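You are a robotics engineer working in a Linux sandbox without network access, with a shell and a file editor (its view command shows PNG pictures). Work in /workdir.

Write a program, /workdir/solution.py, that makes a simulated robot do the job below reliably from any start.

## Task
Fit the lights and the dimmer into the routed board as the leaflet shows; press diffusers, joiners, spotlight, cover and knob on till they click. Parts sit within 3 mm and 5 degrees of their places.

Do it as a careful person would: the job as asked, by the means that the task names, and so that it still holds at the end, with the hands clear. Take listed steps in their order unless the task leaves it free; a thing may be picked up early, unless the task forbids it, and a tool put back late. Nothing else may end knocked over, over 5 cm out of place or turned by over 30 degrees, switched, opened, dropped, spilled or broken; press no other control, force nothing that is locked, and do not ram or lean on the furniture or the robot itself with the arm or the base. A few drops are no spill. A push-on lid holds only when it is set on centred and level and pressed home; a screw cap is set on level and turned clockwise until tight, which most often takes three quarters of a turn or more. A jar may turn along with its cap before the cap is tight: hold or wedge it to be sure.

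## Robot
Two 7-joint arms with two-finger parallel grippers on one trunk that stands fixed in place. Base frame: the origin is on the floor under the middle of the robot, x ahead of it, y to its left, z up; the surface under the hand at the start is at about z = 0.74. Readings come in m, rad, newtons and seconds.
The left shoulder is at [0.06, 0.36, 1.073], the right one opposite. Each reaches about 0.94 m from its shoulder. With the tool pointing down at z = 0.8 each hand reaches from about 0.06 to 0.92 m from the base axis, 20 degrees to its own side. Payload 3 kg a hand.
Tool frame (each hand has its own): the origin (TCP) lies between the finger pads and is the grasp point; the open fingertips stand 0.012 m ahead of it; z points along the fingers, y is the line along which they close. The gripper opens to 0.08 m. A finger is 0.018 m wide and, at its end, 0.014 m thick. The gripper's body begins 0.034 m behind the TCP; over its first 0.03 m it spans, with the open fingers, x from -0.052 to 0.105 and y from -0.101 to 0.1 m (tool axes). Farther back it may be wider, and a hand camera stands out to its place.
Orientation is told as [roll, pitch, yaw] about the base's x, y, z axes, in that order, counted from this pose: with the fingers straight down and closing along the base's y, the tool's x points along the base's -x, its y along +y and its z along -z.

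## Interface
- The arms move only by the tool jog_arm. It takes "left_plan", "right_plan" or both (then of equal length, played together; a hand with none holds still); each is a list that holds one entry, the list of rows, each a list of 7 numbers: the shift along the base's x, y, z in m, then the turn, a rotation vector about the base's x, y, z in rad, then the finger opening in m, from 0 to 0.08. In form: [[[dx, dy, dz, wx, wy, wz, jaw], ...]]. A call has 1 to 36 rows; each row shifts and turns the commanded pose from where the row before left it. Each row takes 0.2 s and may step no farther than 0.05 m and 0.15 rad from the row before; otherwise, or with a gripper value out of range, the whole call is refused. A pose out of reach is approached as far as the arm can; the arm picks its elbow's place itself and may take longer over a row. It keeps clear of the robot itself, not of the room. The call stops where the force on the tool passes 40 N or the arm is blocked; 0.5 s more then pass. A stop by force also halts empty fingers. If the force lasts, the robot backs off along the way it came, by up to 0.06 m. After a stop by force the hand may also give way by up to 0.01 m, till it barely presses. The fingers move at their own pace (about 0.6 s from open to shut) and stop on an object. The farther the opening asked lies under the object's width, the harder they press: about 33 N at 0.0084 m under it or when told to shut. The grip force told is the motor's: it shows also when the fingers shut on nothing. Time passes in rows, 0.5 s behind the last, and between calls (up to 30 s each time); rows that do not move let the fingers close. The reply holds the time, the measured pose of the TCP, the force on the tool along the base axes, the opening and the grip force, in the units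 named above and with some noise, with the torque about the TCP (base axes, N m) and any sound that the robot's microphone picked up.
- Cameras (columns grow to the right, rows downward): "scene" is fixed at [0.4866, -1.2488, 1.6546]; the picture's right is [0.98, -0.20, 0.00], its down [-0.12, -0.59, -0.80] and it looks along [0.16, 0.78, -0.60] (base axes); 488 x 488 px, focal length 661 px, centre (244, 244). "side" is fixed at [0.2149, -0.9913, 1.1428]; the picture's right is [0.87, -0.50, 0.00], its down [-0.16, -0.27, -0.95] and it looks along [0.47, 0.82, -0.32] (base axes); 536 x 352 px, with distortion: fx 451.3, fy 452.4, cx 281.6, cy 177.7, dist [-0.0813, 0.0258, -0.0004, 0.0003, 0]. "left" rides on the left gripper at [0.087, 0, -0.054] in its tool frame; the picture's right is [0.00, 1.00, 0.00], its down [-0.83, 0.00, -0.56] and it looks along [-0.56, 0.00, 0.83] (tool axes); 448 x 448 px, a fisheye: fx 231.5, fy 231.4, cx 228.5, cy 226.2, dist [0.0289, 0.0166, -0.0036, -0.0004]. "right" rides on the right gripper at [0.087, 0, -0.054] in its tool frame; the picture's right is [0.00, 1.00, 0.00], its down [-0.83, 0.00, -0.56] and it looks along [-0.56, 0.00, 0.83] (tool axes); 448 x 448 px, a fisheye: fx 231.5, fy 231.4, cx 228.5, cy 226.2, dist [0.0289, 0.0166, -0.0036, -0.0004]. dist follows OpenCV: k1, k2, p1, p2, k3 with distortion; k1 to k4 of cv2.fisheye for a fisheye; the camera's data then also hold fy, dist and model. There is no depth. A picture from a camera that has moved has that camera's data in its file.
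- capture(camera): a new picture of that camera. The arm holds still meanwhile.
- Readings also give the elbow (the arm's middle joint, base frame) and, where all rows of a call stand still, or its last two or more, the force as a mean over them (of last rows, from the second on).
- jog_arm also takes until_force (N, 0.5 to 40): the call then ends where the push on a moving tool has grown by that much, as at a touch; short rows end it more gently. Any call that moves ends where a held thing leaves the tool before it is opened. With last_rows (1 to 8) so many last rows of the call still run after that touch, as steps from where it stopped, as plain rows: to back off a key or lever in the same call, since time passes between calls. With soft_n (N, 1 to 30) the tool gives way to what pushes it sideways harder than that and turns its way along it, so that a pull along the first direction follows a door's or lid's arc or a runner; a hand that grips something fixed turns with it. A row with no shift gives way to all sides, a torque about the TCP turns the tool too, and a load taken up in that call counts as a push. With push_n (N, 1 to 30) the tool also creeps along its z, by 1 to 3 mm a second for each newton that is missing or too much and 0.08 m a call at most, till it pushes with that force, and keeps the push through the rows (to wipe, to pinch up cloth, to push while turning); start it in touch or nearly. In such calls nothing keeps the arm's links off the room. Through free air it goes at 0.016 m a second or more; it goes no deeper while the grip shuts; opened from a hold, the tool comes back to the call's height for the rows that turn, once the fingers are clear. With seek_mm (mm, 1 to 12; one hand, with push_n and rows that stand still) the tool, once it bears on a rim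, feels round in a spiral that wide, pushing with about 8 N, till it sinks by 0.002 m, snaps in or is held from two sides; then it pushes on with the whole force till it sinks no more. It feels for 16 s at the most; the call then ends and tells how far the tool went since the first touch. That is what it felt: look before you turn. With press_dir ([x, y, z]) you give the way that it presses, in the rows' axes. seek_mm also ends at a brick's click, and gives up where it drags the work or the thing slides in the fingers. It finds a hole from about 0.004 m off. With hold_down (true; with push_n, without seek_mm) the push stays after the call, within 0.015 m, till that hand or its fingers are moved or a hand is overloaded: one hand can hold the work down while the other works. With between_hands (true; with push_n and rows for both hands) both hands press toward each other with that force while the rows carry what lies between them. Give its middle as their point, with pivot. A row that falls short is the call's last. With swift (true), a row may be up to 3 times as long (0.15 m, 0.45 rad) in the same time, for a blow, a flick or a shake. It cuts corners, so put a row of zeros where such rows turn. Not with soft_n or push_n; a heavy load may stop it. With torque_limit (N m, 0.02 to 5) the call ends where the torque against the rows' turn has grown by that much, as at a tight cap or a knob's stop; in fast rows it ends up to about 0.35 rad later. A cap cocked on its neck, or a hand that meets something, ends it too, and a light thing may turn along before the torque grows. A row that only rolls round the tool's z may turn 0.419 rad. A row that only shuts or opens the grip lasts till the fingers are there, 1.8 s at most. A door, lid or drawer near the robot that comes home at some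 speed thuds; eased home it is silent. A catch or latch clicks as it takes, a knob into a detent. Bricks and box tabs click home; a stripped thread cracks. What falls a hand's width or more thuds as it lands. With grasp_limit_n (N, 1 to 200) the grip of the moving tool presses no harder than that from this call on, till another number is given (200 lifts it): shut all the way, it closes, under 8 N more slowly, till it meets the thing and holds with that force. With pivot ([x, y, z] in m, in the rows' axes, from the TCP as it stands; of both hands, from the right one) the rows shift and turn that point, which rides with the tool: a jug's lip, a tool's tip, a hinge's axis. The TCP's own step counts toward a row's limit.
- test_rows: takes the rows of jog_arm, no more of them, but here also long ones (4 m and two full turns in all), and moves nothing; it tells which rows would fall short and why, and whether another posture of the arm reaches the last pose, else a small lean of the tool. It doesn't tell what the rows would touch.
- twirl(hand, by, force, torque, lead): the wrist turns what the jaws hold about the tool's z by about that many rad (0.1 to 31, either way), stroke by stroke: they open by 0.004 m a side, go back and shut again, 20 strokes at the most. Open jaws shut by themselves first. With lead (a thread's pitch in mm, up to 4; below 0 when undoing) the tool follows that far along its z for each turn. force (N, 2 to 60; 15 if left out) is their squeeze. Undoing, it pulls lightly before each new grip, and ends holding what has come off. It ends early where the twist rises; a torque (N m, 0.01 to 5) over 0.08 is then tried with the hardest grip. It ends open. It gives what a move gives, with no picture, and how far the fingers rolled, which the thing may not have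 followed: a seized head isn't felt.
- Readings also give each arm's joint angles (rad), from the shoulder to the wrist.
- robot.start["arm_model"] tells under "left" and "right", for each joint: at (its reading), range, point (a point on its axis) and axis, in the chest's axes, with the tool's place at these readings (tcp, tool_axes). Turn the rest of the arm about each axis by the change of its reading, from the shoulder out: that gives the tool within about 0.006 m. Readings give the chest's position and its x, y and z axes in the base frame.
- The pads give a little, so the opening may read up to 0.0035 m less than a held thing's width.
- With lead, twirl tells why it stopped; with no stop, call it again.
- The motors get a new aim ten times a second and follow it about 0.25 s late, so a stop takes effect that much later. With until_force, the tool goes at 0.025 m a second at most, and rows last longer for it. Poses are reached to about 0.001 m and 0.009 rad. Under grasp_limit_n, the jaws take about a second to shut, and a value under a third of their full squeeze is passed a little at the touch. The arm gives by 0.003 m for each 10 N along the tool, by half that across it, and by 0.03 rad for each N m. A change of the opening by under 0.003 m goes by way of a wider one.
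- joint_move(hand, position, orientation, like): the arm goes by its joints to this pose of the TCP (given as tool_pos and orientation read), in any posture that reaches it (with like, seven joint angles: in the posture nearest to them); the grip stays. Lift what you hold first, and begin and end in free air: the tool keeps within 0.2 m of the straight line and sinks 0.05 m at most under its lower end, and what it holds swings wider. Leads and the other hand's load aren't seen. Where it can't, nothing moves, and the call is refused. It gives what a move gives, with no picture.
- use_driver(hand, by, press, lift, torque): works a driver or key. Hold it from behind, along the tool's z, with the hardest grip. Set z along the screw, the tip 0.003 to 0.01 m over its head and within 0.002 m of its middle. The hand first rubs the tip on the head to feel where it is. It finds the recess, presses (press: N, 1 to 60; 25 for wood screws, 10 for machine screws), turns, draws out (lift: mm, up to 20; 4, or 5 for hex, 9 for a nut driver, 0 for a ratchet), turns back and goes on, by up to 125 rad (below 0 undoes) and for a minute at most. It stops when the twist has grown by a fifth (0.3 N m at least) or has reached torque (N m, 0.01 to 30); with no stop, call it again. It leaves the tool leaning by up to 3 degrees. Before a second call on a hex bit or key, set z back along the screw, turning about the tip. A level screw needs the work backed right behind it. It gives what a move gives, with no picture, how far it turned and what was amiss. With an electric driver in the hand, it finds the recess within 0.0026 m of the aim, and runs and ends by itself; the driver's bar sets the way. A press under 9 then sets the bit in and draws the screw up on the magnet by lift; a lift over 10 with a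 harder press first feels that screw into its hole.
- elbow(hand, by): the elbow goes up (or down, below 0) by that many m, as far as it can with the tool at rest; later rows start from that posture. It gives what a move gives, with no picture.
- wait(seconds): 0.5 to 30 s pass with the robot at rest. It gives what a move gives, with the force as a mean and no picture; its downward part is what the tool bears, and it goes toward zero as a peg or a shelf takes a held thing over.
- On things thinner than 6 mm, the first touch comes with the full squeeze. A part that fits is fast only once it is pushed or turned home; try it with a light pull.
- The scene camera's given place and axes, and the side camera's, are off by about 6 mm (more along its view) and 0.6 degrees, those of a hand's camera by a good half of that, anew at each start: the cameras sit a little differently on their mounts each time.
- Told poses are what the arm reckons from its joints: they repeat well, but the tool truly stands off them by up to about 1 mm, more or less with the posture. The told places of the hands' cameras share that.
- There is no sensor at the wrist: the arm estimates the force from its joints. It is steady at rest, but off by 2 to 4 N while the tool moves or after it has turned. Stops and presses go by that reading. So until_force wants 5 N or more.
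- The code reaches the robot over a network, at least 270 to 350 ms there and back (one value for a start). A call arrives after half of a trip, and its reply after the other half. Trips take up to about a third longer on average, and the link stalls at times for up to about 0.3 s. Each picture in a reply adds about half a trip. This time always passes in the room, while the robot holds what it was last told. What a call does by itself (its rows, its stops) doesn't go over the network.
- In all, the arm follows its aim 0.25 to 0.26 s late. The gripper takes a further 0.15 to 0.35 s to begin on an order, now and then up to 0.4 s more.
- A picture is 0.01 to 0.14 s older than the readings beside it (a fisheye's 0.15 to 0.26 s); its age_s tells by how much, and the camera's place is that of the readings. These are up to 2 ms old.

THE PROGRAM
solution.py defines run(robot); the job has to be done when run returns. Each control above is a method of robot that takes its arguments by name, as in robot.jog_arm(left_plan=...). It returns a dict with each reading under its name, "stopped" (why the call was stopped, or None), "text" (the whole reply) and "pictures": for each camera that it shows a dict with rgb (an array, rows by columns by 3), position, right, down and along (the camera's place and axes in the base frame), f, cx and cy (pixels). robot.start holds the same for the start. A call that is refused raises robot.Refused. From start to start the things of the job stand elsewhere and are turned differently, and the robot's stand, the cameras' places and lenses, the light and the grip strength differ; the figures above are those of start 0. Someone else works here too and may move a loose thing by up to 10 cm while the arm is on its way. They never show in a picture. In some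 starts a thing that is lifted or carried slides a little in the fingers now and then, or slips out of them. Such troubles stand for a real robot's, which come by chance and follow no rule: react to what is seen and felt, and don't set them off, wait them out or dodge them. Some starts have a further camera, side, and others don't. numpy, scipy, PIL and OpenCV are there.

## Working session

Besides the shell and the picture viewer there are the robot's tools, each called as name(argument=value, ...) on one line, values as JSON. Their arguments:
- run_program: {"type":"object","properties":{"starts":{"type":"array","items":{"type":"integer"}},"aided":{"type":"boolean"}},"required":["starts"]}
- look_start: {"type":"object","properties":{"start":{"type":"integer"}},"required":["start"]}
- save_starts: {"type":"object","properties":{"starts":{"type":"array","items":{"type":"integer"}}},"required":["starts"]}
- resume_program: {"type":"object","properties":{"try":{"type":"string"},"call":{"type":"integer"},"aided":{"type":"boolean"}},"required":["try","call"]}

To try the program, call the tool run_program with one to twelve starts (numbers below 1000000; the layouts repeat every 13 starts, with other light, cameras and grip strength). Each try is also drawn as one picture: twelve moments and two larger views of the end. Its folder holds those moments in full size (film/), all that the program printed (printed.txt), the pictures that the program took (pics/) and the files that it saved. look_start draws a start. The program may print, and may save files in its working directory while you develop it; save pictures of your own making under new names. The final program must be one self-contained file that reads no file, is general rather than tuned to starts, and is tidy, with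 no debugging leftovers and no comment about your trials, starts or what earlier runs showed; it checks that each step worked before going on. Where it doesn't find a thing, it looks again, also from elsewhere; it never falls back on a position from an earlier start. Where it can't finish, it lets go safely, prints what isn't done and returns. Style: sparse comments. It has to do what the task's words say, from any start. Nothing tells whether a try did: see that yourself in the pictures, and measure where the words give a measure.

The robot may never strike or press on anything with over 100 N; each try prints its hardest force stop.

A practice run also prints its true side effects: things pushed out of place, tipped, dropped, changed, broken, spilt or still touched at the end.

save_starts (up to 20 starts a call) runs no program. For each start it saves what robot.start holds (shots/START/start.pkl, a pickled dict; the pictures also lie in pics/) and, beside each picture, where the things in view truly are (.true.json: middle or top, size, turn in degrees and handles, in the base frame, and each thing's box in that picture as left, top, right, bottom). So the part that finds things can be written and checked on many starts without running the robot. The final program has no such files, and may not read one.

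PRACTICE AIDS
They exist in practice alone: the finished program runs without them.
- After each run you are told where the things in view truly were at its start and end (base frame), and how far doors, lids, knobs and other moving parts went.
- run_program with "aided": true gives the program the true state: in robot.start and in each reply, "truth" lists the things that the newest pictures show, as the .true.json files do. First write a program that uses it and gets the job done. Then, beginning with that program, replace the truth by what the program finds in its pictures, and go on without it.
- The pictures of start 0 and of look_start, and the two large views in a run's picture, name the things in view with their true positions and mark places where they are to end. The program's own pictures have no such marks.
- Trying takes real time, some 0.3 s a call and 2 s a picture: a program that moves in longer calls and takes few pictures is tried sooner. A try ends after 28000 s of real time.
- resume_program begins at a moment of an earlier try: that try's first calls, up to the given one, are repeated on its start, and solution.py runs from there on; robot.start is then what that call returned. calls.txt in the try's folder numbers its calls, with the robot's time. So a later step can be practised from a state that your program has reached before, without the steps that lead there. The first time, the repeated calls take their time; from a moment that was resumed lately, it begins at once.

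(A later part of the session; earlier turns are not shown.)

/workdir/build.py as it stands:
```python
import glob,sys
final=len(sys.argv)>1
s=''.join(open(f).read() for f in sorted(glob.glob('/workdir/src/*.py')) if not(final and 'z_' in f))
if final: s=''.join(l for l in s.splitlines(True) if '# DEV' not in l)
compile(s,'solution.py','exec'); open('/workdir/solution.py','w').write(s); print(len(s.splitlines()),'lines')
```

```bash
cd /workdir; cat src/d_plan.py
```

```text
# ---------------------------------------------------------------- the arm and hand among the things

def box_points(x, y, z, pitch):
    """Points on the two faces of a box (mm, tool frame) that face down when the hand leans."""
    x, y, z = (np.linspace(low, high, int((high - low) / pitch) + 2) for low, high in (x, y, z))
    return np.r_[corners(x, y, z[-1:]), corners(x[:1], y, z)] * MM


BODY_BOXES = np.array([((-19, 19), (-102, 102), (-45, -34)), ((-27, 27), (-104, 104), (-100, -45)),
                       ((-53, -25), (-19, 19), (-93, -47)), ((25, 110), (-16, 16), (-90, -42)),
                       ((-48, 48), (-85, 85), (-130, -100))])
FINGER_BOXES = np.array([((-9, 9), (0, 13.5), (-7, 12)), ((-10, 10), (6, 19), (-22, -12)),
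                         ((-11, 11), (6, 26), (-34, -22))])
BODY = np.vstack([box_points(*box, 10) for box in BODY_BOXES])
FINGER = np.vstack([box_points(*box, pitch) for box, pitch in zip(FINGER_BOXES, (4, 7, 7))])
MAX_STRETCH, TWIST_MIDDLE, TWIST_SPAN = 0.712, -0.785, 2.74
LEANS = np.array([0, 10, 20, 30, 40]) * DEG
ROOMS = np.array([0, 2, 3.5, 5.5, 8]) * MM


def finger_points(gap):
    one = FINGER + [0, gap / 2, 0]
    return np.r_[one, one * [1, -1, 1]]


def hand_boxes(gap):
    fingers = FINGER_BOXES * MM + [[0], [gap / 2], [0]]
    boxes = np.r_[BODY_BOXES * MM, fingers, fingers * [[1], [-1], [1]]]
    return boxes.mean(2), np.ptp(boxes, axis=2) / 2


def hands_apart(gap, others, other_gap):
    """Clearance between a hand and another one, at each of the given poses in its frame (by separating axes)."""
    (middles, halves), (other_middles, other_halves) = hand_boxes(gap), hand_boxes(other_gap)
    theirs = others[:, :3, :3].swapaxes(1, 2)
    own = np.broadcast_to(np.eye(3), theirs.shape)
    crossed = np.cross(own[:, :, None], theirs[:, None]).reshape(-1, 9, 3)
    axes = unit(np.concatenate([own, theirs, crossed], 1)).swapaxes(1, 2)
    placed = other_middles @ theirs + others[:, None, :3, 3]
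    apart = abs((placed @ axes)[:, None] - (middles @ axes)[:, :, None])
    apart -= (halves @ abs(axes))[:, :, None] + (other_halves @ abs(theirs @ axes))[:, None]
    return apart.max(3).min((1, 2))


def tool_at(position, heading, lean):
    """Tool poses. heading: the side that the camera is on; lean: how far the fingers swing toward that side."""
    heading, lean = np.broadcast_arrays(heading, lean, np.asarray(position)[..., 0])[:2]
    c, s, up, out = np.cos(heading), np.sin(heading), np.cos(lean), np.sin(lean)
    tools = np.tile(np.eye(4), heading.shape + (1, 1))
    for column, axis in enumerate(([c * up, s * up, out], [s, -c, 0 * c], [c * out, s * out, -up])):
        tools[..., :3, column] = np.stack(axis, -1)
    tools[..., :3, 3] = position
    return tools


def heading_of(tool):
    return np.arctan2(tool[0, 1], -tool[1, 1])


def tip_drop(lean):
    """How far the lowest corner of a fingertip lies under the TCP."""
    return 0.012 * np.cos(lean) + 0.009 * abs(np.sin(lean))


def fingertips_on(point, heading, lean):
    """Tool poses whose fingertips bear on the point."""
    tools = tool_at(point, heading, lean)
    edge = np.multiply.outer(np.where(np.asarray(lean) > 0.03, -0.009, 0), [1, 0, 0]) + [0, 0, 0.012]
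    tools[..., :3, 3] -= np.einsum("...ij,...j->...i", tools[..., :3, :3], edge)
    return tools


class Reach:
    """What a tool pose asks of one arm; side is 1 for the left arm and -1 for the right."""

    def __init__(self, shoulder, side):
        self.shoulder, self.side = np.array(shoulder), side

    def posture(self, tools):
        """The distance from shoulder to wrist, and the angles of the last two joints."""
        x, y, z = np.einsum("...i,...ij->j...", tools[..., :3, 3] - self.shoulder, tools[..., :3, :3])
        along, across = z - 0.207, np.hypot(x, y) - 0.088
        stretch = np.hypot(along, across)
        forearm = np.arccos(np.clip((0.0476 + stretch ** 2) / (0.7856 * stretch), -1, 1)) + 0.211
        twist = wrap(self.side * np.arctan2(-y, -x) - TWIST_MIDDLE) + TWIST_MIDDLE
        return stretch, np.arctan2(across, along) - forearm, twist

    def strain(self, tools):
        """0 for easy poses, 1 at the limit of what is planned with, more beyond it."""
        stretch, bend, twist = self.posture(tools)
        return np.maximum.reduce([(stretch - MAX_STRETCH) / 0.04 + 1, (0.25 - bend) / 0.55,
                                  (abs(twist - TWIST_MIDDLE) - TWIST_SPAN) / 0.3 + 1, 0 * bend])


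MAP = Grid((0.3, -0.9), (1.2, 0.8), MM)


def paint(image, points, value):
    outline = cv2.convexHull(((points[:, 1::-1] - MAP.low[::-1]) / MAP.cell * 16).round().astype(np.int32))
    cv2.fillConvexPoly(image, outline, float(value), shift=4)


def sink(tools, points, height):
    """How far the tools would have to rise for the points to clear a height map."""
    world = points @ tools[..., :3, :3].swapaxes(-1, -2) + tools[..., None, :3, 3]
    return (height[MAP.index(world)] - world[..., 2]).max(-1)


class Terrain:
    """Height map of everything on the table; the hand's body keeps a wider berth than its fingers."""

    def __init__(self, height, table):
        self.height, self.table = height, table
        self.close = cv2.dilate(height, np.ones((3, 3), np.uint8))
        self.wide = cv2.dilate(height, np.ones((13, 13), np.uint8)) + 0.004

    def room(self, tools, width):
        """How far each finger can open from a part of that width; below 0 if the hand doesn't fit at all."""
        room, fits = np.full(len(tools), -1.0), np.flatnonzero(sink(tools, BODY, self.wide) < 0)
        for extra in ROOMS:
            fits = fits[sink(tools[fits], finger_points(width + 2 * extra), self.height) < -0.0005]
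            room[fits] = extra
        grazing = np.any([sink(tools, finger_points(width + extra), self.close) > 0 for extra in (0, 0.004)], 0)
        return np.where(grazing, np.minimum(room, ROOMS[1]), room)


class Grips:
    """All ways to hold a part at one pose: cost by arm, by hold (lean and offset) and by heading."""

    def __init__(self, part, pose, reaches, terrain=None, least_room=0.0):
        shape = part.shape
        lean, share = corners(LEANS, (0, -0.11, 0.11, -0.22, 0.22)).T[:, :, None]
        heading = yaw_of(pose) + np.arange(0, 2 * np.pi - 0.01, shape.period or 15 * DEG)
        offset = share * (shape.length if shape.slim else 0.021)
        position = np.stack(np.broadcast_arrays(offset * np.cos(heading), offset * np.sin(heading),
                                                part.tip + tip_drop(lean)), -1)
        self.pose, self.tools = pose, tool_at(pose[:3, 3] + position, heading, lean)
        strain = np.array([reach.strain(self.tools) for reach in reaches])
        self.twist = np.array([reach.posture(self.tools)[2] for reach in reaches])
        self.cost = np.where(strain > 1, np.inf, strain ** 2) + ((lean / DEG - 15) / 40) ** 2 + abs(share) * 2
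        self.cost += RANDOM.random(strain.shape) * 0.3 * max(part.moves - 3, 0) if upright(pose) else np.inf
        self.room = np.full(self.tools.shape[:2], ROOMS[-1])
        if terrain:
            useful = np.isfinite(self.cost).any(0)
            self.room[useful] = terrain.room(self.tools[useful], shape.width)
            self.cost += np.where(self.room < least_room, np.inf, (1 - self.room / ROOMS[-1]) ** 2 * 1.5)


@dataclass
class Move:
    """One arm takes a part from one tool pose to another: kind is fit, set down, stand up, drag, push or pull."""
    cost: float
    kind: str = ""
    part: object = None
    arm: int = 0
    start: object = None
    end: object = None
    width: float = 0.0
    end_gap: float = 0.0

    @property
    def possible(self):
        return np.isfinite(self.cost)

    @property
    def opening(self):
        return max(self.end_gap - 0.003, self.width + 0.003)


NO_MOVE = Move(np.inf)


def cheapest(moves):
    return min(moves, key=lambda move: move.cost, default=NO_MOVE)


def link(kind, part, first, second):
    """The best carry between two sets of grips."""
    cost = first.cost[..., None] + second.cost[..., None, :] + 0.2 * abs(first.twist[..., None] - second.twist[..., None, :])
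    arm, hold, i, j = best = np.unravel_index(cost.argmin(), cost.shape)
    return Move(cost[best] + 2, kind, part, arm, first.tools[hold, i], second.tools[hold, j],
                part.shape.width, part.shape.width + 2 * second.room[hold, j])


def closing_lines(shape, pose):
    """The directions along which the fingers can close on a part, however it lies."""
    x, y, z = pose[:3, :3].T
    if shape.round:
        level = unit(np.cross(UP, z) + 1e-6 * x)
        return [line for line in turn(np.outer(np.arange(12) * 15 * DEG, z)) @ level if abs(line[2]) < 0.25]
    lines = [line for line in ([y, z] if shape.slim else [y]) if abs(line[2]) < 0.45]
    if shape.slim and not lines:
        lines = [unit(np.cross(UP, x))]
    return lines + [x] * int(shape.length < 0.07 and abs(x[2]) < 0.45)


def grip_offsets(shape):
    return np.linspace(-1, 1, 5) * min(0.045, shape.length / 2 - 0.01) if shape.slim else np.zeros(1)


def free_grips(part, reaches, terrain, with_part):
    """The ways to pick up a part that needn't stand upright, as moves without an end."""
    shape, pose = part.shape, part.pose
    depths = [(-6, 0), (-3, 0.1)] + [(0, 0.8), (3, 2)] * int(not shape.round or abs(pose[2, 2]) > 0.7)
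    for line, sign in itertools.product(closing_lines(shape, pose), (1, -1)):
        heading, slope = np.arctan2(sign * line[0], -sign * line[1]), np.arcsin(sign * line[2])
        roll = turn(flat(0, 0, 0, heading)[:3, 0] * -np.clip(slope, -15 * DEG, 15 * DEG))
        width = np.ptp(apply(pose, shape.hull) @ line)
        offsets = grip_offsets(shape) if width < shape.length / 2 else [0]
        for lean, offset in corners(np.array([-20, -10, 0, 15, 30, 40]) * DEG, offsets):
            middle = apply(pose, shape.middle + [offset, 0, 0]) + UP * tip_drop(lean)
            tools = np.array([frame(middle + UP * z * MM, roll @ tool_at(middle, heading, lean)[:3, :3]) for z, _ in depths])
            room = np.where(sink(tools, BODY, with_part.wide) < 0, terrain.room(tools, width), -1)
            costs = [cost + (1 - r / ROOMS[-1]) ** 2 * 1.5 + (r < ROOMS[2]) * 3 if r >= ROOMS[1] else np.inf
                     for r, (_, cost) in zip(room, depths)]
            tool, cost = tools[np.argmin(costs)], min(costs) + 3 * abs(slope) + 10 * abs(offset) + 0.5 * abs(lean)
            cost += RANDOM.random() * 0.3 * max(part.moves - 3, 0)
            for arm, reach in enumerate(reaches):
                if np.isfinite(cost) and reach.strain(tool) <= 1:
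                    yield Move(2 + cost + reach.strain(tool) ** 2, "stand up", part, arm, tool, width=width)


def between_pads(shape, hold):
    """A pose in the tool frame, centred between the pads and turned flush with them."""
    line, middle = hold[1, :3], apply(hold, shape.middle)
    faces = np.r_[np.eye(3), -np.eye(3), [unit(line * [1, 1, 0]) * shape.round]]
    face = faces[np.argmax(faces @ line)]
    rotation = hold[:3, :3] @ turn(swing(face, line) * (face @ line > np.cos(20 * DEG)))
    return frame(middle * [1, 0, 1] - rotation @ shape.middle, rotation)


def aligned(shape, hold, tool, place):
    """The tool pose, turned as little as possible, that puts the held part at the place."""
    change = yaw_of(tool @ hold) - yaw_of(place)
    change -= wrap(change, shape.period) if shape.period else 0
    return place @ flat(0, 0, 0, change) @ inv(hold)


def stance(shape, tool, hold, gap):
    """The most upright pose in which the hand can put the held part on a table, if it would then stand up."""
    pose = tool @ hold
    axis = pose[:3, :3].T @ unit(swing(UP, pose[:3, 2]))
    for tilt in np.arange(0, 0.72 * shape.tipping, 3 * DEG):
        rest = shape.resting(turn(axis * tilt))
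        hand = rest @ inv(hold)
        if (hand[2, 2] < -np.cos(42 * DEG) and apply(hand, BODY)[:, 2].min() > 0.0055
                and apply(hand, finger_points(gap + 0.007))[:, 2].min() > 0.001):
            return rest
    return None


def best_take(part, hold, gap):
    """The cost and the pose, in the part's frame, of the other hand's best upright grip on a held part."""
    shape = part.shape
    heading, lean, offset = corners(np.arange(0, 2 * np.pi - 0.01, shape.period or 15 * DEG), LEANS, grip_offsets(shape)).T
    takes = tool_at(np.c_[offset, 0 * offset, max(part.tip, 0.006) + tip_drop(lean)], heading, lean)
    ways = [frame(UP * first) @ hold @ takes @ frame(-UP * second)
            for first, second in ((0, 0), (0.02, 0), (0.045, 0), (0, 0.02), (0, 0.045))]
    apart = np.min([hands_apart(gap + 0.008, way, shape.width + 0.008) for way in ways], 0)
    cost = np.where(apart < 0.004, np.inf, 3 * ramp(apart, 0.015, 0.004) + 0.5 * lean + 5 * abs(offset)) + ways[0][:, 2, 2] + 1
    return cost.min(), takes[cost.argmin()]


def waiting_pose(tool):
    """Where a hand stands, fingers down, before it turns toward the other one."""
    return frame(backed(tool, 0.16)[:3, 3], turn(swing(tool[:3, 2], -UP)) @ tool[:3, :3])


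def meeting(reaches, between):
    """Poses of the left and the right tool for a hand-over; between: the right one in the left one's frame."""
    def cost(tools):
        return sum(reach.strain(tool) ** 2 + 2 * reach.strain(waiting_pose(tool)) ** 2 + 3 * tool[2, 2] - tool[0, 2]
                   for reach, tool in zip(reaches, tools))

    facing = turn(swing(unit(UP - between[:3, 2] + 1e-4), [0, -1, 0]))
    lefts = [frame((0.66, 0, TABLE + 0.21), turn([0, roll, 0]) @ facing) for roll in np.arange(24) * 15 * DEG]
    return min(((left, left @ between) for left in lefts), key=cost)


def route(reach, start, twist, goal, terrain, gap, load=None):
    """Waypoints up, across and down; they swing toward the shoulder where reach or tall things ask for it."""
    def bearing(tool):
        return np.arctan2(*(tool[:3, 3] - reach.shoulder)[1::-1])

    expected = bearing(goal) - bearing(start) + reach.side * (reach.posture(goal)[2] - twist)
    spin = expected + wrap(heading_of(goal) - heading_of(start) - expected)
    tilt = rotvec(turn(-spin * UP) @ goal[:3, :3] @ start[:3, :3].T)
    shift = goal[:3, 3] - start[:3, 3]
    shares = np.linspace(0, 1, int(max(norm(shift) / 0.012, abs(spin) / 0.07, norm(tilt) / 0.04)) + 2)
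    line = np.array([frame(start[:3, 3] + t * shift, turn(t * spin * UP) @ turn(t * tilt) @ start[:3, :3]) for t in shares])
    pulls = np.arange(-4, 25) * 0.01
    tools = np.repeat(line[:, None], len(pulls), 1)
    tools[..., :2, 3] += unit(reach.shoulder[:2] - line[:, None, :2, 3]) * pulls[:, None]
    low = finger_points(gap)[::3] if load is None else np.r_[finger_points(gap)[::3], load]
    lowest = (tools[..., 2, :3] @ low.T).min(-1) + tools[..., 2, 3]
    rise = np.maximum.reduce([sink(tools, BODY, terrain.wide) + 0.003, sink(tools, low, terrain.wide) + 0.004,
                              TABLE + 0.043 - lowest])
    needed = tools[..., 2, 3] + rise
    tools[..., 2, 3] += rise.clip(0)
< truncated lines 302-333 >
...f.table = np.ones(MAP.size, bool)

    def add_leaflet(self, foot):
        back, side = ((MAP.points() - foot[:2, 3]) @ foot[:2, :2]).transpose(2, 0, 1)
        sheet = (abs(side) < 0.215) & (back > -0.004)
        self.fixed[sheet] = TABLE + np.minimum(0.004 + (back[sheet] + 0.004) * 2.2, 0.28)

    def known(self, without=()):
        return [part for part in self.parts if part.pose is not None and part not in without]

    def bodies(self, without=()):
        return [apply(part.pose, solid.hull) for part in self.known(without) for solid in part.shape.solids]

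    def at_seat(self, part):
        """Whether a loose part lies in or on its seat, so that a push may bring it home."""
        off = inv(self.board @ part.seat) @ part.pose
        askew = abs(wrap(yaw_of(off), part.shape.period)) if part.shape.period else 0
        return norm(off[:2, 3]) < 0.0025 and off[2, 3] < part.depth + 0.002 and tilt_of(off) < 8 * DEG and askew < 3 * DEG

    def rides(self, part):
        return part.seated or rest_height(self.board, part.centre) > TABLE

    def move_board(self, board):
        for part in self.known():
            if self.rides(part):
                part.pose = board @ inv(self.board) @ part.pose
        self.board = board

    def terrain(self, without=(), added=()):
        height = self.fixed.copy()
        if self.board is not None:
            paint(height, apply(self.board, BOARD.hull), TABLE + BOARD.height)
            for pocket in POCKETS:
                paint(height, apply(self.board, pocket_outline(*pocket)), TABLE + 0.014)
        unsure = [grown(np.array([[*part.last[:2], rest_height(self.board, part.last) + 0.04]]), 0.09)
                  for part in self.parts
                  if part.pose is None and part.last is not None and part.searches < SEARCHES and part not in without]
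        for points in sorted([*self.bodies(without), *added, *unsure], key=lambda points: points[:, 2].max()):
            paint(height, points, points[:, 2].max())
        return Terrain(np.maximum(height, self.fixed * (self.fixed > TABLE + 0.001)), self.table)

    def grips(self, part, pose, terrain):
        return Grips(part, pose, self.reaches, terrain, ROOMS[2])

    def seat_grips(self, part, terrain, board=None):
        seat = (self.board if board is None else board) @ part.seat
        return Grips(part, shifted(seat, UP * part.let_go), self.reaches, terrain, ROOMS[1])

    def elbow_room(self, terrain, keep_out=()):
        """Distance to the nearest step, edge or thing, wherever a part could be set down."""
        height = terrain.height
        even = cv2.morphologyEx(height, cv2.MORPH_GRADIENT, np.ones((3, 3), np.uint8)) < 1e-4
        free = even & ((abs(height - TABLE) < 1e-4) & self.table | (abs(height - TABLE - BOARD.height) < 1e-4))
        free = free.astype(np.uint8)
        for points in keep_out:
            paint(free, points, 0)
        return cv2.distanceTransform(free, cv2.DIST_L2, 3) * MAP.cell

    def spots(self, shape, near, terrain, keep_out=()):
        """Free places for a part, as (cost, pose): the best of each patch of the table."""
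        space = self.elbow_room(terrain, keep_out)
        outline = np.r_[loop(shape.body.size, 0)[:, :3], [[0, 0, 0]]]
        centres = corners(np.arange(0.57, 0.86, 0.008), self.board[1, 3] + np.arange(-0.45, 0.46, 0.008), (0,))
        patches = {}
        for yaw in yaw_of(self.board) + (np.arange(0, shape.period - 0.01, 30 * DEG) if shape.period else np.zeros(1)):
            clearance = space[MAP.index(centres[:, None] + apply(flat(0, 0, 0, yaw), outline))].min(1)
            for centre, clear in zip(centres[clearance > 0.009], clearance[clearance > 0.009]):
                height = rest_height(self.board, centre)
                cost = 2 * ramp(clear, 0.035, 0.009) ** 2 + 0.8 * (height > TABLE) + norm(centre[:2] - near[:2])
                key = (*(centre[:2] // 0.05), yaw)
                if cost < patches.get(key, (np.inf,))[0]:
                    patches[key] = cost, flat(*centre[:2], height, yaw)
        return list(patches.values())

    def set_down(self, part, terrain, here, onward, keep_out=()):
        """The best move to a free place; onward prices the rest of the way from the grips there."""
        def by_way_of(cost, pose, terrain):
            there = self.grips(part, pose, terrain)
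            move = link("set down", part, here, there)
            move.cost += cost + onward(there)
            return move

        if not np.isfinite(here.cost).any():
            return NO_MOVE
        spots = self.spots(part.shape, part.centre, terrain, keep_out)
        hopes = sorted((by_way_of(*spot, None).cost, k, spot) for k, spot in enumerate(spots))
        best = NO_MOVE
        for hope, _, spot in hopes[:60]:
            if hope < best.cost:
                best = cheapest([best, by_way_of(*spot, terrain)])
        return best

    def resting_place(self, part, reach, rest, hold, gap, near):
        """Where to put down a held part that is to rest that way: its pose there, and how far the fingers may open."""
        terrain, shape = self.terrain([part]), part.shape
        seats = [grown(apply(self.board @ other.seat, other.shape.hull), 0.015) for other in self.parts]
        turns = [flat(0, 0, 0, yaw) @ rest for yaw in np.arange(0, 2 * np.pi - 0.01, shape.period or 30 * DEG)]
        spots = self.spots(shape, near, terrain, seats)
        costs, poses = zip(*((cost, spot @ turned) for cost, spot in spots for turned in turns))
        tools = np.array(poses) @ inv(hold)
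        strain = reach.strain(tools)
        cost = np.array(costs) + 2 * strain ** 2 + 20 * (strain > 1) + 10 * (0.64 - tools[:, 0, 3]).clip(0)
        best = np.argsort(cost)[:400]
        room = terrain.room(tools[best], gap)
        pick = np.argmin(cost[best] + (1 - room / ROOMS[-1]) ** 2 * 3 + 10 * (room < 0))
        return poses[best[pick]], gap + 2 * max(room[pick] - 0.001, 0.002)

    def stand_up(self, part, terrain, without=()):
        """The best grip from which one hand, or the two together, can put the part down upright."""
        best = NO_MOVE
        for move in sorted(free_grips(part, self.reaches, terrain, self.terrain(without)), key=lambda move: move.cost):
            hold = inv(move.start) @ part.pose
            rest = stance(part.shape, move.start, hold, move.width) if move.cost < best.cost else None
            if rest is not None:
                move.cost += 2 * tilt_of(rest) / part.shape.tipping
            elif move.cost + 3 < best.cost:
                move.cost += 3 + best_take(part, hold, move.width)[0]
            else:
                continue
            best = cheapest([best, move])
        return best

    def drag(self, part, terrain, onward):
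        """Pulls a part that can't be gripped to where it can, with both fingertips or one of them on its top."""
        shape, best = part.shape, NO_MOVE
        top = np.r_[part.centre[:2], apply(part.pose, shape.body.hull)[:, 2].max() + 0.002 * shape.slim]
        outline = grown(apply(part.pose, shape.skin), 0.003)
        blocked = terrain.height > part.hull[:, 2].min() + 0.002
        for (arm, reach), aside in itertools.product(enumerate(self.reaches), np.array([0, 22, -22, 34, -34, 46, -46]) * MM):
            bearing, gap = np.arctan2(*(part.centre - reach.shoulder)[1::-1]), max(2 * abs(aside) - 0.014, 0)
            depths = [-0.3] if shape is MODULE else [-0.25, 0, 0.25]
            heading, lean, depth = corners(bearing + np.arange(-45, 46, 7.5) * DEG, LEANS[2:], depths).T
            tools = fingertips_on(top, heading, lean)
            tools[:, :3, 3] += tools[:, :3, 1] * aside + np.cross(UP, tools[:, :3, 1]) * depth[:, None] * shape.width
            for direction in bearing + np.arange(75, 290, 15) * DEG:
                strain, across = np.zeros(len(tools)), abs(np.sin(direction - yaw_of(part.pose))) * shape.slim
                for length in np.arange(0, 0.2, 0.015):
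                    shift = length * np.array([np.cos(direction), np.sin(direction), 0])
                    moved, pose = tools + frame(shift) - np.eye(4), shifted(part.pose, shift)
                    strain = np.maximum(strain, reach.strain(moved))
                    free = np.flatnonzero(strain < 1.1)
                    strain[free] += 9 * (sink(moved[free], np.r_[BODY, finger_points(gap)[::2]], terrain.wide) > 0)
                    if strain.min() > 1.1 or length and (blocked[MAP.index(outline + shift)].any()
                                                         or not self.table[MAP.index(pose[:3, 3])]):
                        break
                    costs = np.where(strain > 1.1, np.inf, 3 + (aside != 0) + strain - 2 * depth + across + 5 * length)
                    cost, k = costs.min(), costs.argmin()
                    if length and cost + onward(pose, None) < best.cost:
                        cost += onward(pose, terrain)
                        best = cheapest([best, Move(cost, "drag", part, arm, tools[k], moved[k], shape.width, gap)])
        return best

    def reachable(self, part, seat):
        """Prices the rest of the way for a part dragged to some pose, as if it then stood upright."""
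        def onward(pose, terrain):
            standing = levelled(frame(apply(pose, part.shape.middle), pose[:3, :3]), rest_height(self.board, pose[:3, 3]))
            grips = self.grips(part, standing, terrain)
            return min(link("fit", part, grips, seat).cost, 7 + 2 * grips.cost.min())

        return onward

    def push(self, part, seat):
        arm, *best = np.unravel_index(seat.cost.argmin(), seat.cost.shape)
        return Move(seat.cost.min(), "push", part, arm, seat.tools[tuple(best)])

    def toward_seat(self, part, without=()):
        """The first move on the best way to the part's seat."""
        terrain = self.terrain([part, *without])
        here, seat = self.grips(part, part.pose, terrain), self.seat_grips(part, terrain)
        if not np.isfinite(seat.cost).any():
            return NO_MOVE
        if self.at_seat(part) and not part.pushed:
            return self.push(part, seat)
        best = link("fit", part, here, seat)
        if best.cost > 5.5:
            best = cheapest([best, self.set_down(part, terrain, here, lambda grips: link("fit", part, grips, seat).cost)])
        if not best.possible:
            best = self.stand_up(part, terrain, without)
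        return best if best.possible else self.drag(part, terrain, self.reachable(part, seat))

    def out_of_the_way(self, part, keep_out, board=None):
        terrain = self.terrain([part])
        here, seat = self.grips(part, part.pose, terrain), self.seat_grips(part, None, board)
        best = self.set_down(part, terrain, here, lambda grips: min(link("fit", part, grips, seat).cost, 7 + grips.cost.min()),
                             keep_out)
        if not best.possible:
            best = self.stand_up(part, terrain)
        return best if best.possible else self.drag(part, terrain, self.reachable(part, seat))

    def next_move(self, part):
        """A move for the part itself or, failing that, for a loose part that is in its way."""
        twins = [other for other in self.known() if other.shape is part.shape and not other.seated]
        moves = {}
        for twin in twins:
            part.pose, twin.pose = twin.pose, part.pose
            moves[twin] = self.toward_seat(part)
            part.pose, twin.pose = twin.pose, part.pose
        twin = min(twins, key=lambda other: moves[other].cost)
        part.pose, twin.pose, move = twin.pose, part.pose, moves[twin]
        if move.possible:
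            return move
        sites = [part.hull, apply(self.board @ part.seat, part.shape.hull)]
        loose = sorted((other for other in self.known([part]) if not other.seated),
                       key=lambda other: min(distance(other.hull, site) for site in sites))
        for blockers in [[other] for other in loose[:4]] + [loose[:count] for count in (2, 3, 4)]:
            freed = self.toward_seat(part, blockers)
            if freed.possible:
                way = np.r_[part.hull, part.hull + ((freed.end - freed.start)[:3, 3] if freed.kind == "drag" else 0)]
                keep_out = [grown(way, 0.02), grown(sites[1], 0.02)] + [other.hull for other in blockers]
                move = cheapest(self.out_of_the_way(other, keep_out) for other in blockers)
                if move.possible:
                    break
        return move

    def work_place(self):
        """Where to pull the board so that all its places are within easy reach."""
        board, costs = self.board, {}
        edge = MAP.low[0] + MAP.cell * self.table[:, MAP.index(board[:3, 3])[1]].argmax()
        margin = apply(board, BOARD.hull)[:, 0].min() - edge
        for pull in [0.0, *np.arange(0.025, min(margin + 0.068, 0.135), 0.015)]:
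            goal = shifted(board, [-pull, 0, 0])
            costs[pull] = 10 * pull + 2 * (pull > 0) + 40 * max(0, pull - margin - 0.015) + 2.5 * len(self.in_the_way(goal))
            self.board, done = goal, []
            for part in self.parts:
                cost = self.seat_grips(part, self.terrain(self.parts, done)).cost.min((1, 2))
                nearer = int(part.shape.period != np.pi if part.pose is None else part.pose[1, 3] < 0)
                costs[pull] += min(2 * cost[nearer], 2 * cost.min() + 3, 50)
                done += [apply(goal @ part.seat, solid.hull) for solid in part.shape.solids]
            self.board = board
        return shifted(board, [-min(costs, key=costs.get), 0, 0])

    def board_off(self, goal):
        return norm(goal[:2, 3] - self.board[:2, 3])

    def in_the_way(self, goal):
        swept = np.r_[apply(self.board, BOARD.hull), apply(goal, BOARD.hull)]
        return [part for part in self.known()
                if self.board_off(goal) and not self.rides(part) and distance(part.hull, swept) < 0.005]

    def toward(self, goal):
        """The next move that gets the board to the goal: clear its way, then pinch it between near edge and pocket."""
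        if self.in_the_way(goal):
            return cheapest(self.out_of_the_way(part, [apply(goal, BOARD.hull)], goal) for part in self.in_the_way(goal))
        place, width = min(RIMS, key=lambda rim: (self.board @ rim[0])[0, 3])
        terrain, moves = self.terrain(), []
        for heading, lean in corners(yaw_of(place) + np.array([0, np.pi]), LEANS):
            grip = tool_at(place[:3, 3] + UP * (0.0165 + tip_drop(lean)), heading, lean)
            start, end = self.board @ grip, goal @ grip
            if max(sink(start, finger_points(width + 0.006), terrain.height), sink(start, BODY, terrain.wide)) < 0:
                moves += [Move(reach.strain(start) ** 2 + reach.strain(end) ** 2 + (lean - 0.25) ** 2, "pull", None, arm,
                               start, end, width) for arm, reach in enumerate(self.reaches) if reach.strain(start) <= 1]
        return cheapest(moves)
```

```bash
cd /workdir; sed -n 270,295p src/f_job.py; cat runs/023_start60/printed.txt; head -5 runs/023_start60/calls.txt; grep -n -i "stop" runs/023_start60/calls.txt | head; cat runs/023_start60/pics/004_left.json; wc -l runs/023_start60/calls.txt
```

```text
    def release(self, arm, gap):
        eased = arm.raised(-0.0003)
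        arm.follow([eased] if eased[2, 3] > arm.aim[2, 3] + 0.001 else [], speed=0.04)
        arm.follow([arm.aim, shifted(arm.aim, UP * 0.015), shifted(arm.aim, UP * HOVER)], gap, speed=0.08)

    def set_down(self, arm, part, hold, place, gap):
        """Carries the part to a free place and lowers it till it touches; True if it was seen to be upright."""
        if not self.travel(arm, shifted(place @ inv(hold), UP * 0.012), None, part, hold):
            place = levelled(arm.tool @ hold, rest_height(self.scene.board, arm.tool[:3, 3]))
        seen = self.in_hand(part, hold, arm.look())
        hold = hold if seen is None else seen
        tool = shifted(arm.tool, UP * (rest_height(self.scene.board, place[:3, 3]) + 0.0005
                                       - apply(arm.tool @ hold, part.shape.hull)[:, 2].min()))
        arm.follow([shifted(tool, UP * 0.006), tool], speed=0.025, until_force=8)
        pose = arm.tool @ hold
        part.pose = levelled(pose, rest_height(self.scene.board, pose[:3, 3]))
        self.release(arm, gap)
        return seen is not None and tilt_of(pose) < 8 * DEG

    def stand_up(self, arm, part, hold):
        """Puts a held part down upright; the other hand takes it over where one hand can't turn it that far."""
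        rest = stance(part.shape, arm.tool, hold, arm.held)
        if rest is None:
            arm, hold = self.hand_over(arm, part, hold)
            rest = stance(part.shape, arm.tool, hold, arm.held)
numpy/_core/fromnumeric.py:3860: RuntimeWarning: Mean of empty slice.
  return _methods._mean(a, axis=axis, dtype=dtype,
numpy/_core/_methods.py:136: RuntimeWarning: invalid value encountered in divide
  ret = um.true_divide(
all parts fitted
1 3.8 s jog_arm
2 6.3 s jog_arm
3 6.6 s capture
4 11.2 s jog_arm
5 11.6 s capture
{"position": [0.5933, 0.2744, 0.9955], "right": [-0.0002, 1.0, -0.0007], "down": [0.826, 0.0006, 0.5637], "along": [0.5637, -0.0004, -0.826], "f": 231.5, "cx": 228.5, "cy": 226.2, "fy": 231.4, "dist": [0.0289, 0.0166, -0.0036, -0.0004], "model": "fisheye", "age_s": 0.215}498 runs/023_start60/calls.txt
```

```bash
cd /workdir; cp solution.py /tmp/final_023.py; python build.py; cat show.py; cat t18.py
```

```text
2180 lines
import sys,glob,re
for f in sorted(glob.glob(f'/workdir/runs/{sys.argv[1]}*/log.txt')):
    print('#####',f)
    for l in open(f):
        l=l.rstrip()
        q=re.search(r' q (\d\.\d+)',l)
        if any(k in l for k in ('==','LOST','lies','lying','fell','fitted','Error','stopped in','sink 0.0022','sink None','dragged','pushed','meeting','survey')) or q and float(q.group(1))<0.5 or (m:=re.search(r'same (\d\.\d+).*slid (\d\.\d+)',l)) and (float(m.group(2))>float(m.group(1))+.05 or float(m.group(2))<.5):
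            l=re.sub(r"; the c.*\] \[",' [',l)
            if len(sys.argv)>2 and '== fit' in l: l=l[:40]
            print(l[:175])
from lib import *
import sys
def cases(runs):
    for r in runs:
        L,V=loadrun(r)
        for d in L['lost']:
            vs=[V[i] for i in d['views']]; p=PARTS[d['name']]
            ts=[t for v in vs for t in v.truth or [] if t['name'].endswith(d['name'])]
            t=min(ts,key=lambda t:norm(np.array(t['centre'][:2])-d['place'][:2,3]),default=None)
            if t is None or norm(np.array(t['centre'])-d['place'][:3,3])>0.03: continue
            for v,m in zip(vs,d['masks']): v.masks={3:cv2.imdecode(m,0)}
            yield r,d,vs,p,t
RUNS=['022_start%d'%s for s in (56,57,58,59)]
```

run_program(starts=[60], aided=true)

```text
start 60: the program ran to its end; ended at 1338 s after 506 calls; force stops 0; side effects: none; picture: runs/024_start60/film.png
truly, at the start (base frame, m): routed board middle [0.756, -0.052, 0.752], turned 86.0 degrees; long light bar middle [0.788, 0.158, 0.748], turned 2.0 degrees; medium light bar middle [0.928, 0.304, 0.748], turned 93.0 degrees; short light bar middle [0.67, 0.402, 0.748], turned -166.0 degrees; dimmer module middle [0.765, -0.273, 0.759], turned 99.0 degrees; long diffuser middle [0.76, 0.217, 0.748], turned 6.0 degrees; medium diffuser middle [0.731, 0.337, 0.748], turned -175.0 degrees; short diffuser middle [0.63, 0.344, 0.748], turned 173.0 degrees; round joiner middle [0.67, -0.421, 0.751], turned -88.0 degrees; round joiner middle [0.912, -0.464, 0.751], turned 1.0 degrees; round joiner middle [0.738, -0.421, 0.751], turned 150.0 degrees; round spotlight middle [0.812, -0.344, 0.751], turned 3.0 degrees; dimmer cover middle [0.812, -0.422, 0.747], turned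 -91.0 degrees; dimmer knob middle [0.594, -0.3, 0.749], turned -129.0 degrees
truly, at the end (base frame, m): routed board middle [0.753, -0.053, 0.752], turned 87.0 degrees; long light bar middle [0.683, -0.049, 0.762], turned 87.0 degrees; medium light bar middle [0.759, 0.072, 0.762], turned -3.0 degrees; short light bar middle [0.728, -0.176, 0.762], turned 177.0 degrees; dimmer module middle [0.801, -0.181, 0.773], turned 87.0 degrees; long diffuser middle [0.683, -0.049, 0.773], turned -93.0 degrees; medium diffuser middle [0.759, 0.072, 0.773], turned 177.0 degrees; short diffuser middle [0.728, -0.176, 0.773], turned 177.0 degrees; round joiner middle [0.676, -0.174, 0.765], turned -61.0 degrees; round joiner middle [0.829, 0.068, 0.765], turned 54.0 degrees; round joiner middle [0.689, 0.076, 0.765], turned -171.0 degrees; round spotlight middle [0.783, -0.054, 0.765], turned 30.0 degrees; dimmer cover middle [0.801, -0.181, 0.772], turned -93.0 degrees; dimmer knob middle [0.801, -0.181, 0.789], turned -118.0 degrees; black plug middle [0.658, -0.645, 0.747], turned 90.0 degrees; yellow plug middle [0.704, -0.655, 0.747], turned 90.0 degrees
all parts fitted
```

```bash
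cd /workdir; python show.py 024_start60 s | head -120; grep -n "blob" runs/024_start60/log.txt | head -60
```

```text
##### /workdir/runs/024_start60/log.txt
  63.1 survey []
  63.1 == pull board R c0.0 lean 10 (0.662 -0.046 h-94)>(0.577 -0.046 h-94) strain 0.00 0.00
  92.9 == fit long light bar L c2.4 lean
 133.1 == drag medium light bar L c7.1 lean 40 (0.932 0.305 h11)>(0.820 0.380 h11) strain 0.79 0.80
 140.8   v19 confirm long diffuser q 0.00 seen 0.00 at [0.7605, 0.2178, 0.74] yaw 6.1 truth d [0.5 0.8 0.1] tilt 0/0
 154.9     dragged off [-0.   0.8 -6.5 -0.1 -0.1 -0.1] Fz 0.6 [-0.3 -0.5  2.1] gap 0.0000
 196.7   v22 lying medium light bar sup 0.72 ev 150 at [0.826, 0.36, 0.748] levels [0.74] truth d [ 0.3  0.5 -0.2] tilt 0/0
 196.7 == fit medium light bar L c2.3 le
 230.2 == fit short light bar L c2.3 lea
 260.2     sink 0.0022 off [-0.1  0.3 -0.2  0.1 -0.2 -0.1] Fz -1.3 [-0.5 -0.8 -1.5] gap 0.0175
 271.1 == fit long diffuser L c2.3 lean 
 299.7 == fit medium diffuser L c2.1 lea
 325.6 == fit short diffuser L c2.4 lean
 344.3   v42 hand same 0.66 [ 0.5 -0.  -0.3  0.   0.1 -0. ] slid 0.72 [-0.  -0.   0.1  0.   1.8 -0. ] truth d [ 0.1 -0.3  0.9] tilt 0/0
 355.1     sink 0.0022 off [-0.1 -0.2  0.8 -0.2  0.1  0.1] Fz 3.2 [-1.5  0.7  3.7] gap 0.0171
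 357.6 == fit joiner R c2.9 lean 20 (0.6
 390.6 == fit joiner R c2.9 lean 10 (0.7
 408.6   v48 hand same 0.16 [ 0.8 -0.  -0.3  0.   0.1 -0. ] slid 0.72 [-0.1 -0.  -4.   0.   0.4 -0. ] truth d [ 1.  -0.1  3.9] tilt 0/0
 419.2 == stand up joiner R c3.3 lean 40 (0.913 -0.464 h-50)>- strain 1.00 0.00
 427.2   v49 confirm dimmer cover q 0.00 seen 0.00 at [0.8124, -0.4225, 0.7402] yaw -1.3 truth d [ 0.4 -0.5  0.7] tilt 0/0
 432.3   v50 gripped joiner q 0.45 seen 0.75 at [0.9116, -0.464, 0.7399] yaw -0.0 truth d [-0.4 -0.  -0.1] tilt 0/0
 436.7   v51 hand same 0.60 [-0.  -0.  -0.1  0.  -0.   0. ] slid 0.78 [-3.7 -0.1 -5.2  0.   5.2  0. ] truth d [0.5 1.1 0.2] tilt 0/0
 482.8   v54 lying joiner sup 0.31 ev -7 at [0.815, -0.349, 0.762] levels [0.762, 0.74] truth d [ 46.2 155.2  10.5] tilt 0/165
 508.3   v58 lying joiner sup 0.21 ev -28 at [0.68, -0.64, 0.751] levels [0.74] truth d [ -88.6 -136.1    0. ] tilt 0/180
 547.0   v63 lying joiner sup 0.31 ev -8 at [0.708, -0.654, 0.755] levels [0.74] truth d [ -60.6 -150.1    4.2] tilt 0/90
 581.9   v68 lying joiner sup 0.71 ev 102 at [0.77, -0.504, 0.751] levels [0.74] truth d [ 0.5  0.4 -0.1] tilt 0/0
 606.8   v72 lying joiner sup 0.31 ev -8 at [0.803, -0.343, 0.756] levels [0.762, 0.74] truth d [ 33.7 160.7   4.9] tilt 0/161
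 641.4   v77 lying joiner sup 0.70 ev 98 at [0.77, -0.504, 0.751] levels [0.74] truth d [ 0.6  0.4 -0. ] tilt 0/0
 666.4   v81 lying joiner sup 0.25 ev -14 at [0.805, -0.368, 0.78] levels [0.74, 0.762] truth d [ 35.7 136.1  29.5] tilt 0/150
 702.6   v86 lying joiner sup 0.71 ev 101 at [0.77, -0.504, 0.751] levels [0.74] truth d [0.6 0.3 0. ] tilt 0/0
 727.6   v90 lying joiner sup 0.32 ev -5 at [0.804, -0.342, 0.762] levels [0.762, 0.74] truth d [ 35.2 161.7  11.1] tilt 0/128
 767.6   v95 lying joiner sup 0.25 ev -17 at [0.802, -0.311, 0.781] levels [0.74, 0.762, 0.76] truth d [ 32.6 192.9  30.2] tilt 0/160
 793.8   v99 lying joiner sup 0.26 ev -15 at [0.762, -0.262, 0.771] levels [0.74, 0.76, 0.778] truth d [167.1 -88.6   6.5] tilt 0/151
 826.0   v104 lying joiner sup 0.32 ev -5 at [0.642, 0.057, 0.79] levels [0.764, 0.781, 0.779] truth d [ 33.3 -18.8  25.4] tilt 0/121
 849.6   v108 lying joiner sup 0.35 ev 1 at [0.717, 0.065, 0.768] levels [0.764, 0.781, 0.779] truth d [108.4 -10.9   3.4] tilt 0/170
 882.2   v113 lying joiner sup 0.34 ev -2 at [0.646, 0.079, 0.768] levels [0.764, 0.781, 0.779] truth d [37.2  3.1  2.5] tilt 0/169
 909.3   v117 lying joiner sup 0.35 ev -0 at [0.715, 0.072, 0.783] levels [0.764, 0.781, 0.779] truth d [106.   -4.4  18. ] tilt 0/96
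 952.1   v122 lying joiner sup 0.27 ev -15 at [0.687, 0.073, 0.795] levels [0.764, 0.781, 0.779] truth d [77.9 -3.3 30.1] tilt 0/175
 977.6   v126 lying joiner sup 0.24 ev -20 at [0.781, 0.121, 0.75] levels [0.74, 0.764] truth d [172.4  44.8 -15.1] tilt 0/94
1008.4   v131 lying joiner sup 0.28 ev -11 at [0.94, 0.194, 0.755] levels [0.74, 0.809, 0.813] truth d [331.4 117.8  -9.8] tilt 0/90
1039.4   v136 lying joiner sup 0.30 ev -8 at [0.664, 0.099, 0.787] levels [0.764, 0.781, 0.779] truth d [54.5 22.7 21.8] tilt 0/141
1082.5   v141 lying joiner sup 0.24 ev -20 at [0.704, -0.657, 0.755] levels [0.74] truth d [ -65.4 -152.6    4.1] tilt 0/90
1107.8   v145 lying joiner sup 0.24 ev -12 at [0.814, -0.384, 0.749] levels [0.74, 0.762] truth d [ 44.6 120.2  -1.6] tilt 0/166
1155.7   v151 lying joiner sup 0.72 ev 104 at [0.769, -0.503, 0.751] levels [0.74] truth d [ 0.4  0.5 -0.1] tilt 0/0
1155.7 == fit joiner R c2.2 lean 20 (0.7
1187.4 == fit spotlight R c2.0 lean 20 (
1214.5     sink 0.0022 off [-0.3  0.1  0.5  0.2  0.1 -0.1] Fz 0.7 [ 1.3  1.  -2.2] gap 0.0525
1220.8 == fit dimmer module R c2.2 lean 
1251.8 == fit dimmer cover R c2.1 lean 1
1280.0 == fit dimmer knob R c2.0 lean 20
1297.7   v170 hand same 0.80 [-0.3  0.   0.2 -0.  -0.2  0. ] slid 0.91 [ 0.3  0.   0.7 -0.  -1.7  0. ] truth d [0.7 0.6 0.2] tilt 0/1
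1323.3     pushed off [ 2.3 -0.3 -0.2  0.3 -0.1  0.3] Fz 0.3 [-5.7  0.   0.3] gap 0.0801
all parts fitted
31: 170.1      blob medium light bar [0.826, 0.36] sup 0.86 ev 53 True
32: 170.1      blob medium light bar [0.8, 0.402] sup 0.28 ev -4 False
33: 170.1      blob medium light bar [0.6, 0.374] sup 0.64 ev 26 True
34: 170.1      blob medium light bar [0.854, 0.312] sup 0.19 ev -9 False
35: 170.1      blob medium light bar [0.822, 0.304] sup 0.25 ev -7 False
36: 170.1      blob medium light bar [0.582, 0.398] sup 0.59 ev 13 True
37: 170.1      blob medium light bar [0.832, 0.408] sup 0.35 ev -0 False
38: 170.1      blob medium light bar [0.626, 0.382] sup 0.26 ev -5 False
126: 454.0      blob joiner [0.814, -0.378] sup 0.50 ev 7 True
127: 454.0      blob joiner [0.664, -0.636] sup 0.42 ev 3 True
128: 454.0      blob joiner [0.74, -0.276] sup 0.48 ev 6 False
129: 454.0      blob joiner [0.708, -0.642] sup 0.44 ev 5 False
130: 454.0      blob joiner [0.56, -0.384] sup 0.34 ev -1 False
131: 454.0      blob joiner [0.762, -0.37] sup 0.21 ev -4 False
132: 454.0      blob joiner [0.856, -0.408] sup 0.18 ev -4 False
133: 454.0      blob joiner [0.76, -0.318] sup 0.41 ev 2 True
136: 515.6      blob joiner [0.708, -0.65] sup 0.40 ev 2 True
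137: 515.6      blob joiner [0.84, -0.374] sup 0.23 ev -4 False
138: 515.6      blob joiner [0.82, -0.524] sup 0.61 ev 8 False
139: 515.6      blob joiner [0.87, -0.526] sup 0.57 ev 7 False
140: 515.6      blob joiner [0.81, -0.38] sup 0.34 ev -0 False
141: 515.6      blob joiner [0.854, -0.4] sup 0.15 ev -6 False
142: 515.6      blob joiner [0.664, -0.662] sup 0.28 ev -3 False
143: 515.6      blob joiner [0.76, -0.304] sup 0.45 ev 4 False
145: 551.6      blob joiner [0.77, -0.504] sup 0.85 ev 36 True
146: 551.6      blob joiner [0.788, -0.376] sup 0.57 ev 11 True
147: 551.6      blob joiner [0.534, -0.686] sup 0.43 ev 3 True
148: 551.6      blob joiner [0.726, -0.288] sup 0.63 ev 6 False
149: 551.6      blob joiner [0.518, -0.64] sup 0.40 ev 2 False
150: 551.6      blob joiner [0.78, -0.35] sup 0.59 ev 12 True
151: 551.6      blob joiner [0.858, -0.522] sup 0.65 ev 6 False
152: 551.6      blob joiner [0.698, -0.664] sup 0.39 ev 2 False
155: 614.4      blob joiner [0.772, -0.486] sup 0.67 ev 16 True
156: 614.4      blob joiner [0.868, -0.518] sup 0.64 ev 14 False
157: 614.4      blob joiner [0.794, -0.376] sup 0.47 ev 4 True
158: 614.4      blob joiner [0.818, -0.518] sup 0.56 ev 7 False
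159: 614.4      blob joiner [0.562, -0.244] sup 0.31 ev -2 False
160: 614.4      blob joiner [0.56, -0.27] sup 0.35 ev 0 False
161: 614.4      blob joiner [0.82, -0.38] sup 0.44 ev 2 True
162: 614.4      blob joiner [0.774, -0.296] sup 0.44 ev 3 True
165: 671.9      blob joiner [0.726, -0.25] sup 0.31 ev -2 False
166: 671.9      blob joiner [0.76, -0.486] sup 0.70 ev 18 True
167: 671.9      blob joiner [0.79, -0.322] sup 0.60 ev 12 True
168: 671.9      blob joiner [0.756, -0.238] sup 0.38 ev 1 True
169: 671.9      blob joiner [0.782, -0.242] sup 0.43 ev 3 True
170: 671.9      blob joiner [0.756, -0.3] sup 0.38 ev 1 True
171: 671.9      blob joiner [0.728, -0.276] sup 0.32 ev -2 False
172: 671.9      blob joiner [0.742, -0.212] sup 0.70 ev 12 False
175: 734.7      blob joiner [0.81, -0.306] sup 0.61 ev 6 True
176: 734.7      blob joiner [0.722, 0.05] sup 0.41 ev 3 False
177: 734.7      blob joiner [0.722, 0.094] sup 0.47 ev 6 False
178: 734.7      blob joiner [0.682, 0.056] sup 0.47 ev 5 True
179: 734.7      blob joiner [0.798, 0.056] sup 0.42 ev 2 True
180: 734.7      blob joiner [0.754, -0.248] sup 0.52 ev 6 True
181: 734.7      blob joiner [0.626, 0.028] sup 0.50 ev 4 True
182: 734.7      blob joiner [0.696, 0.096] sup 0.38 ev 1 False
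185: 799.7      blob joiner [0.712, 0.05] sup 0.45 ev 4 True
186: 799.7      blob joiner [0.762, -0.004] sup 0.35 ev 0 False
187: 799.7      blob joiner [0.644, 0.058] sup 0.76 ev 14 True
188: 799.7      blob joiner [0.748, -0.03] sup 0.33 ev -1 False
```

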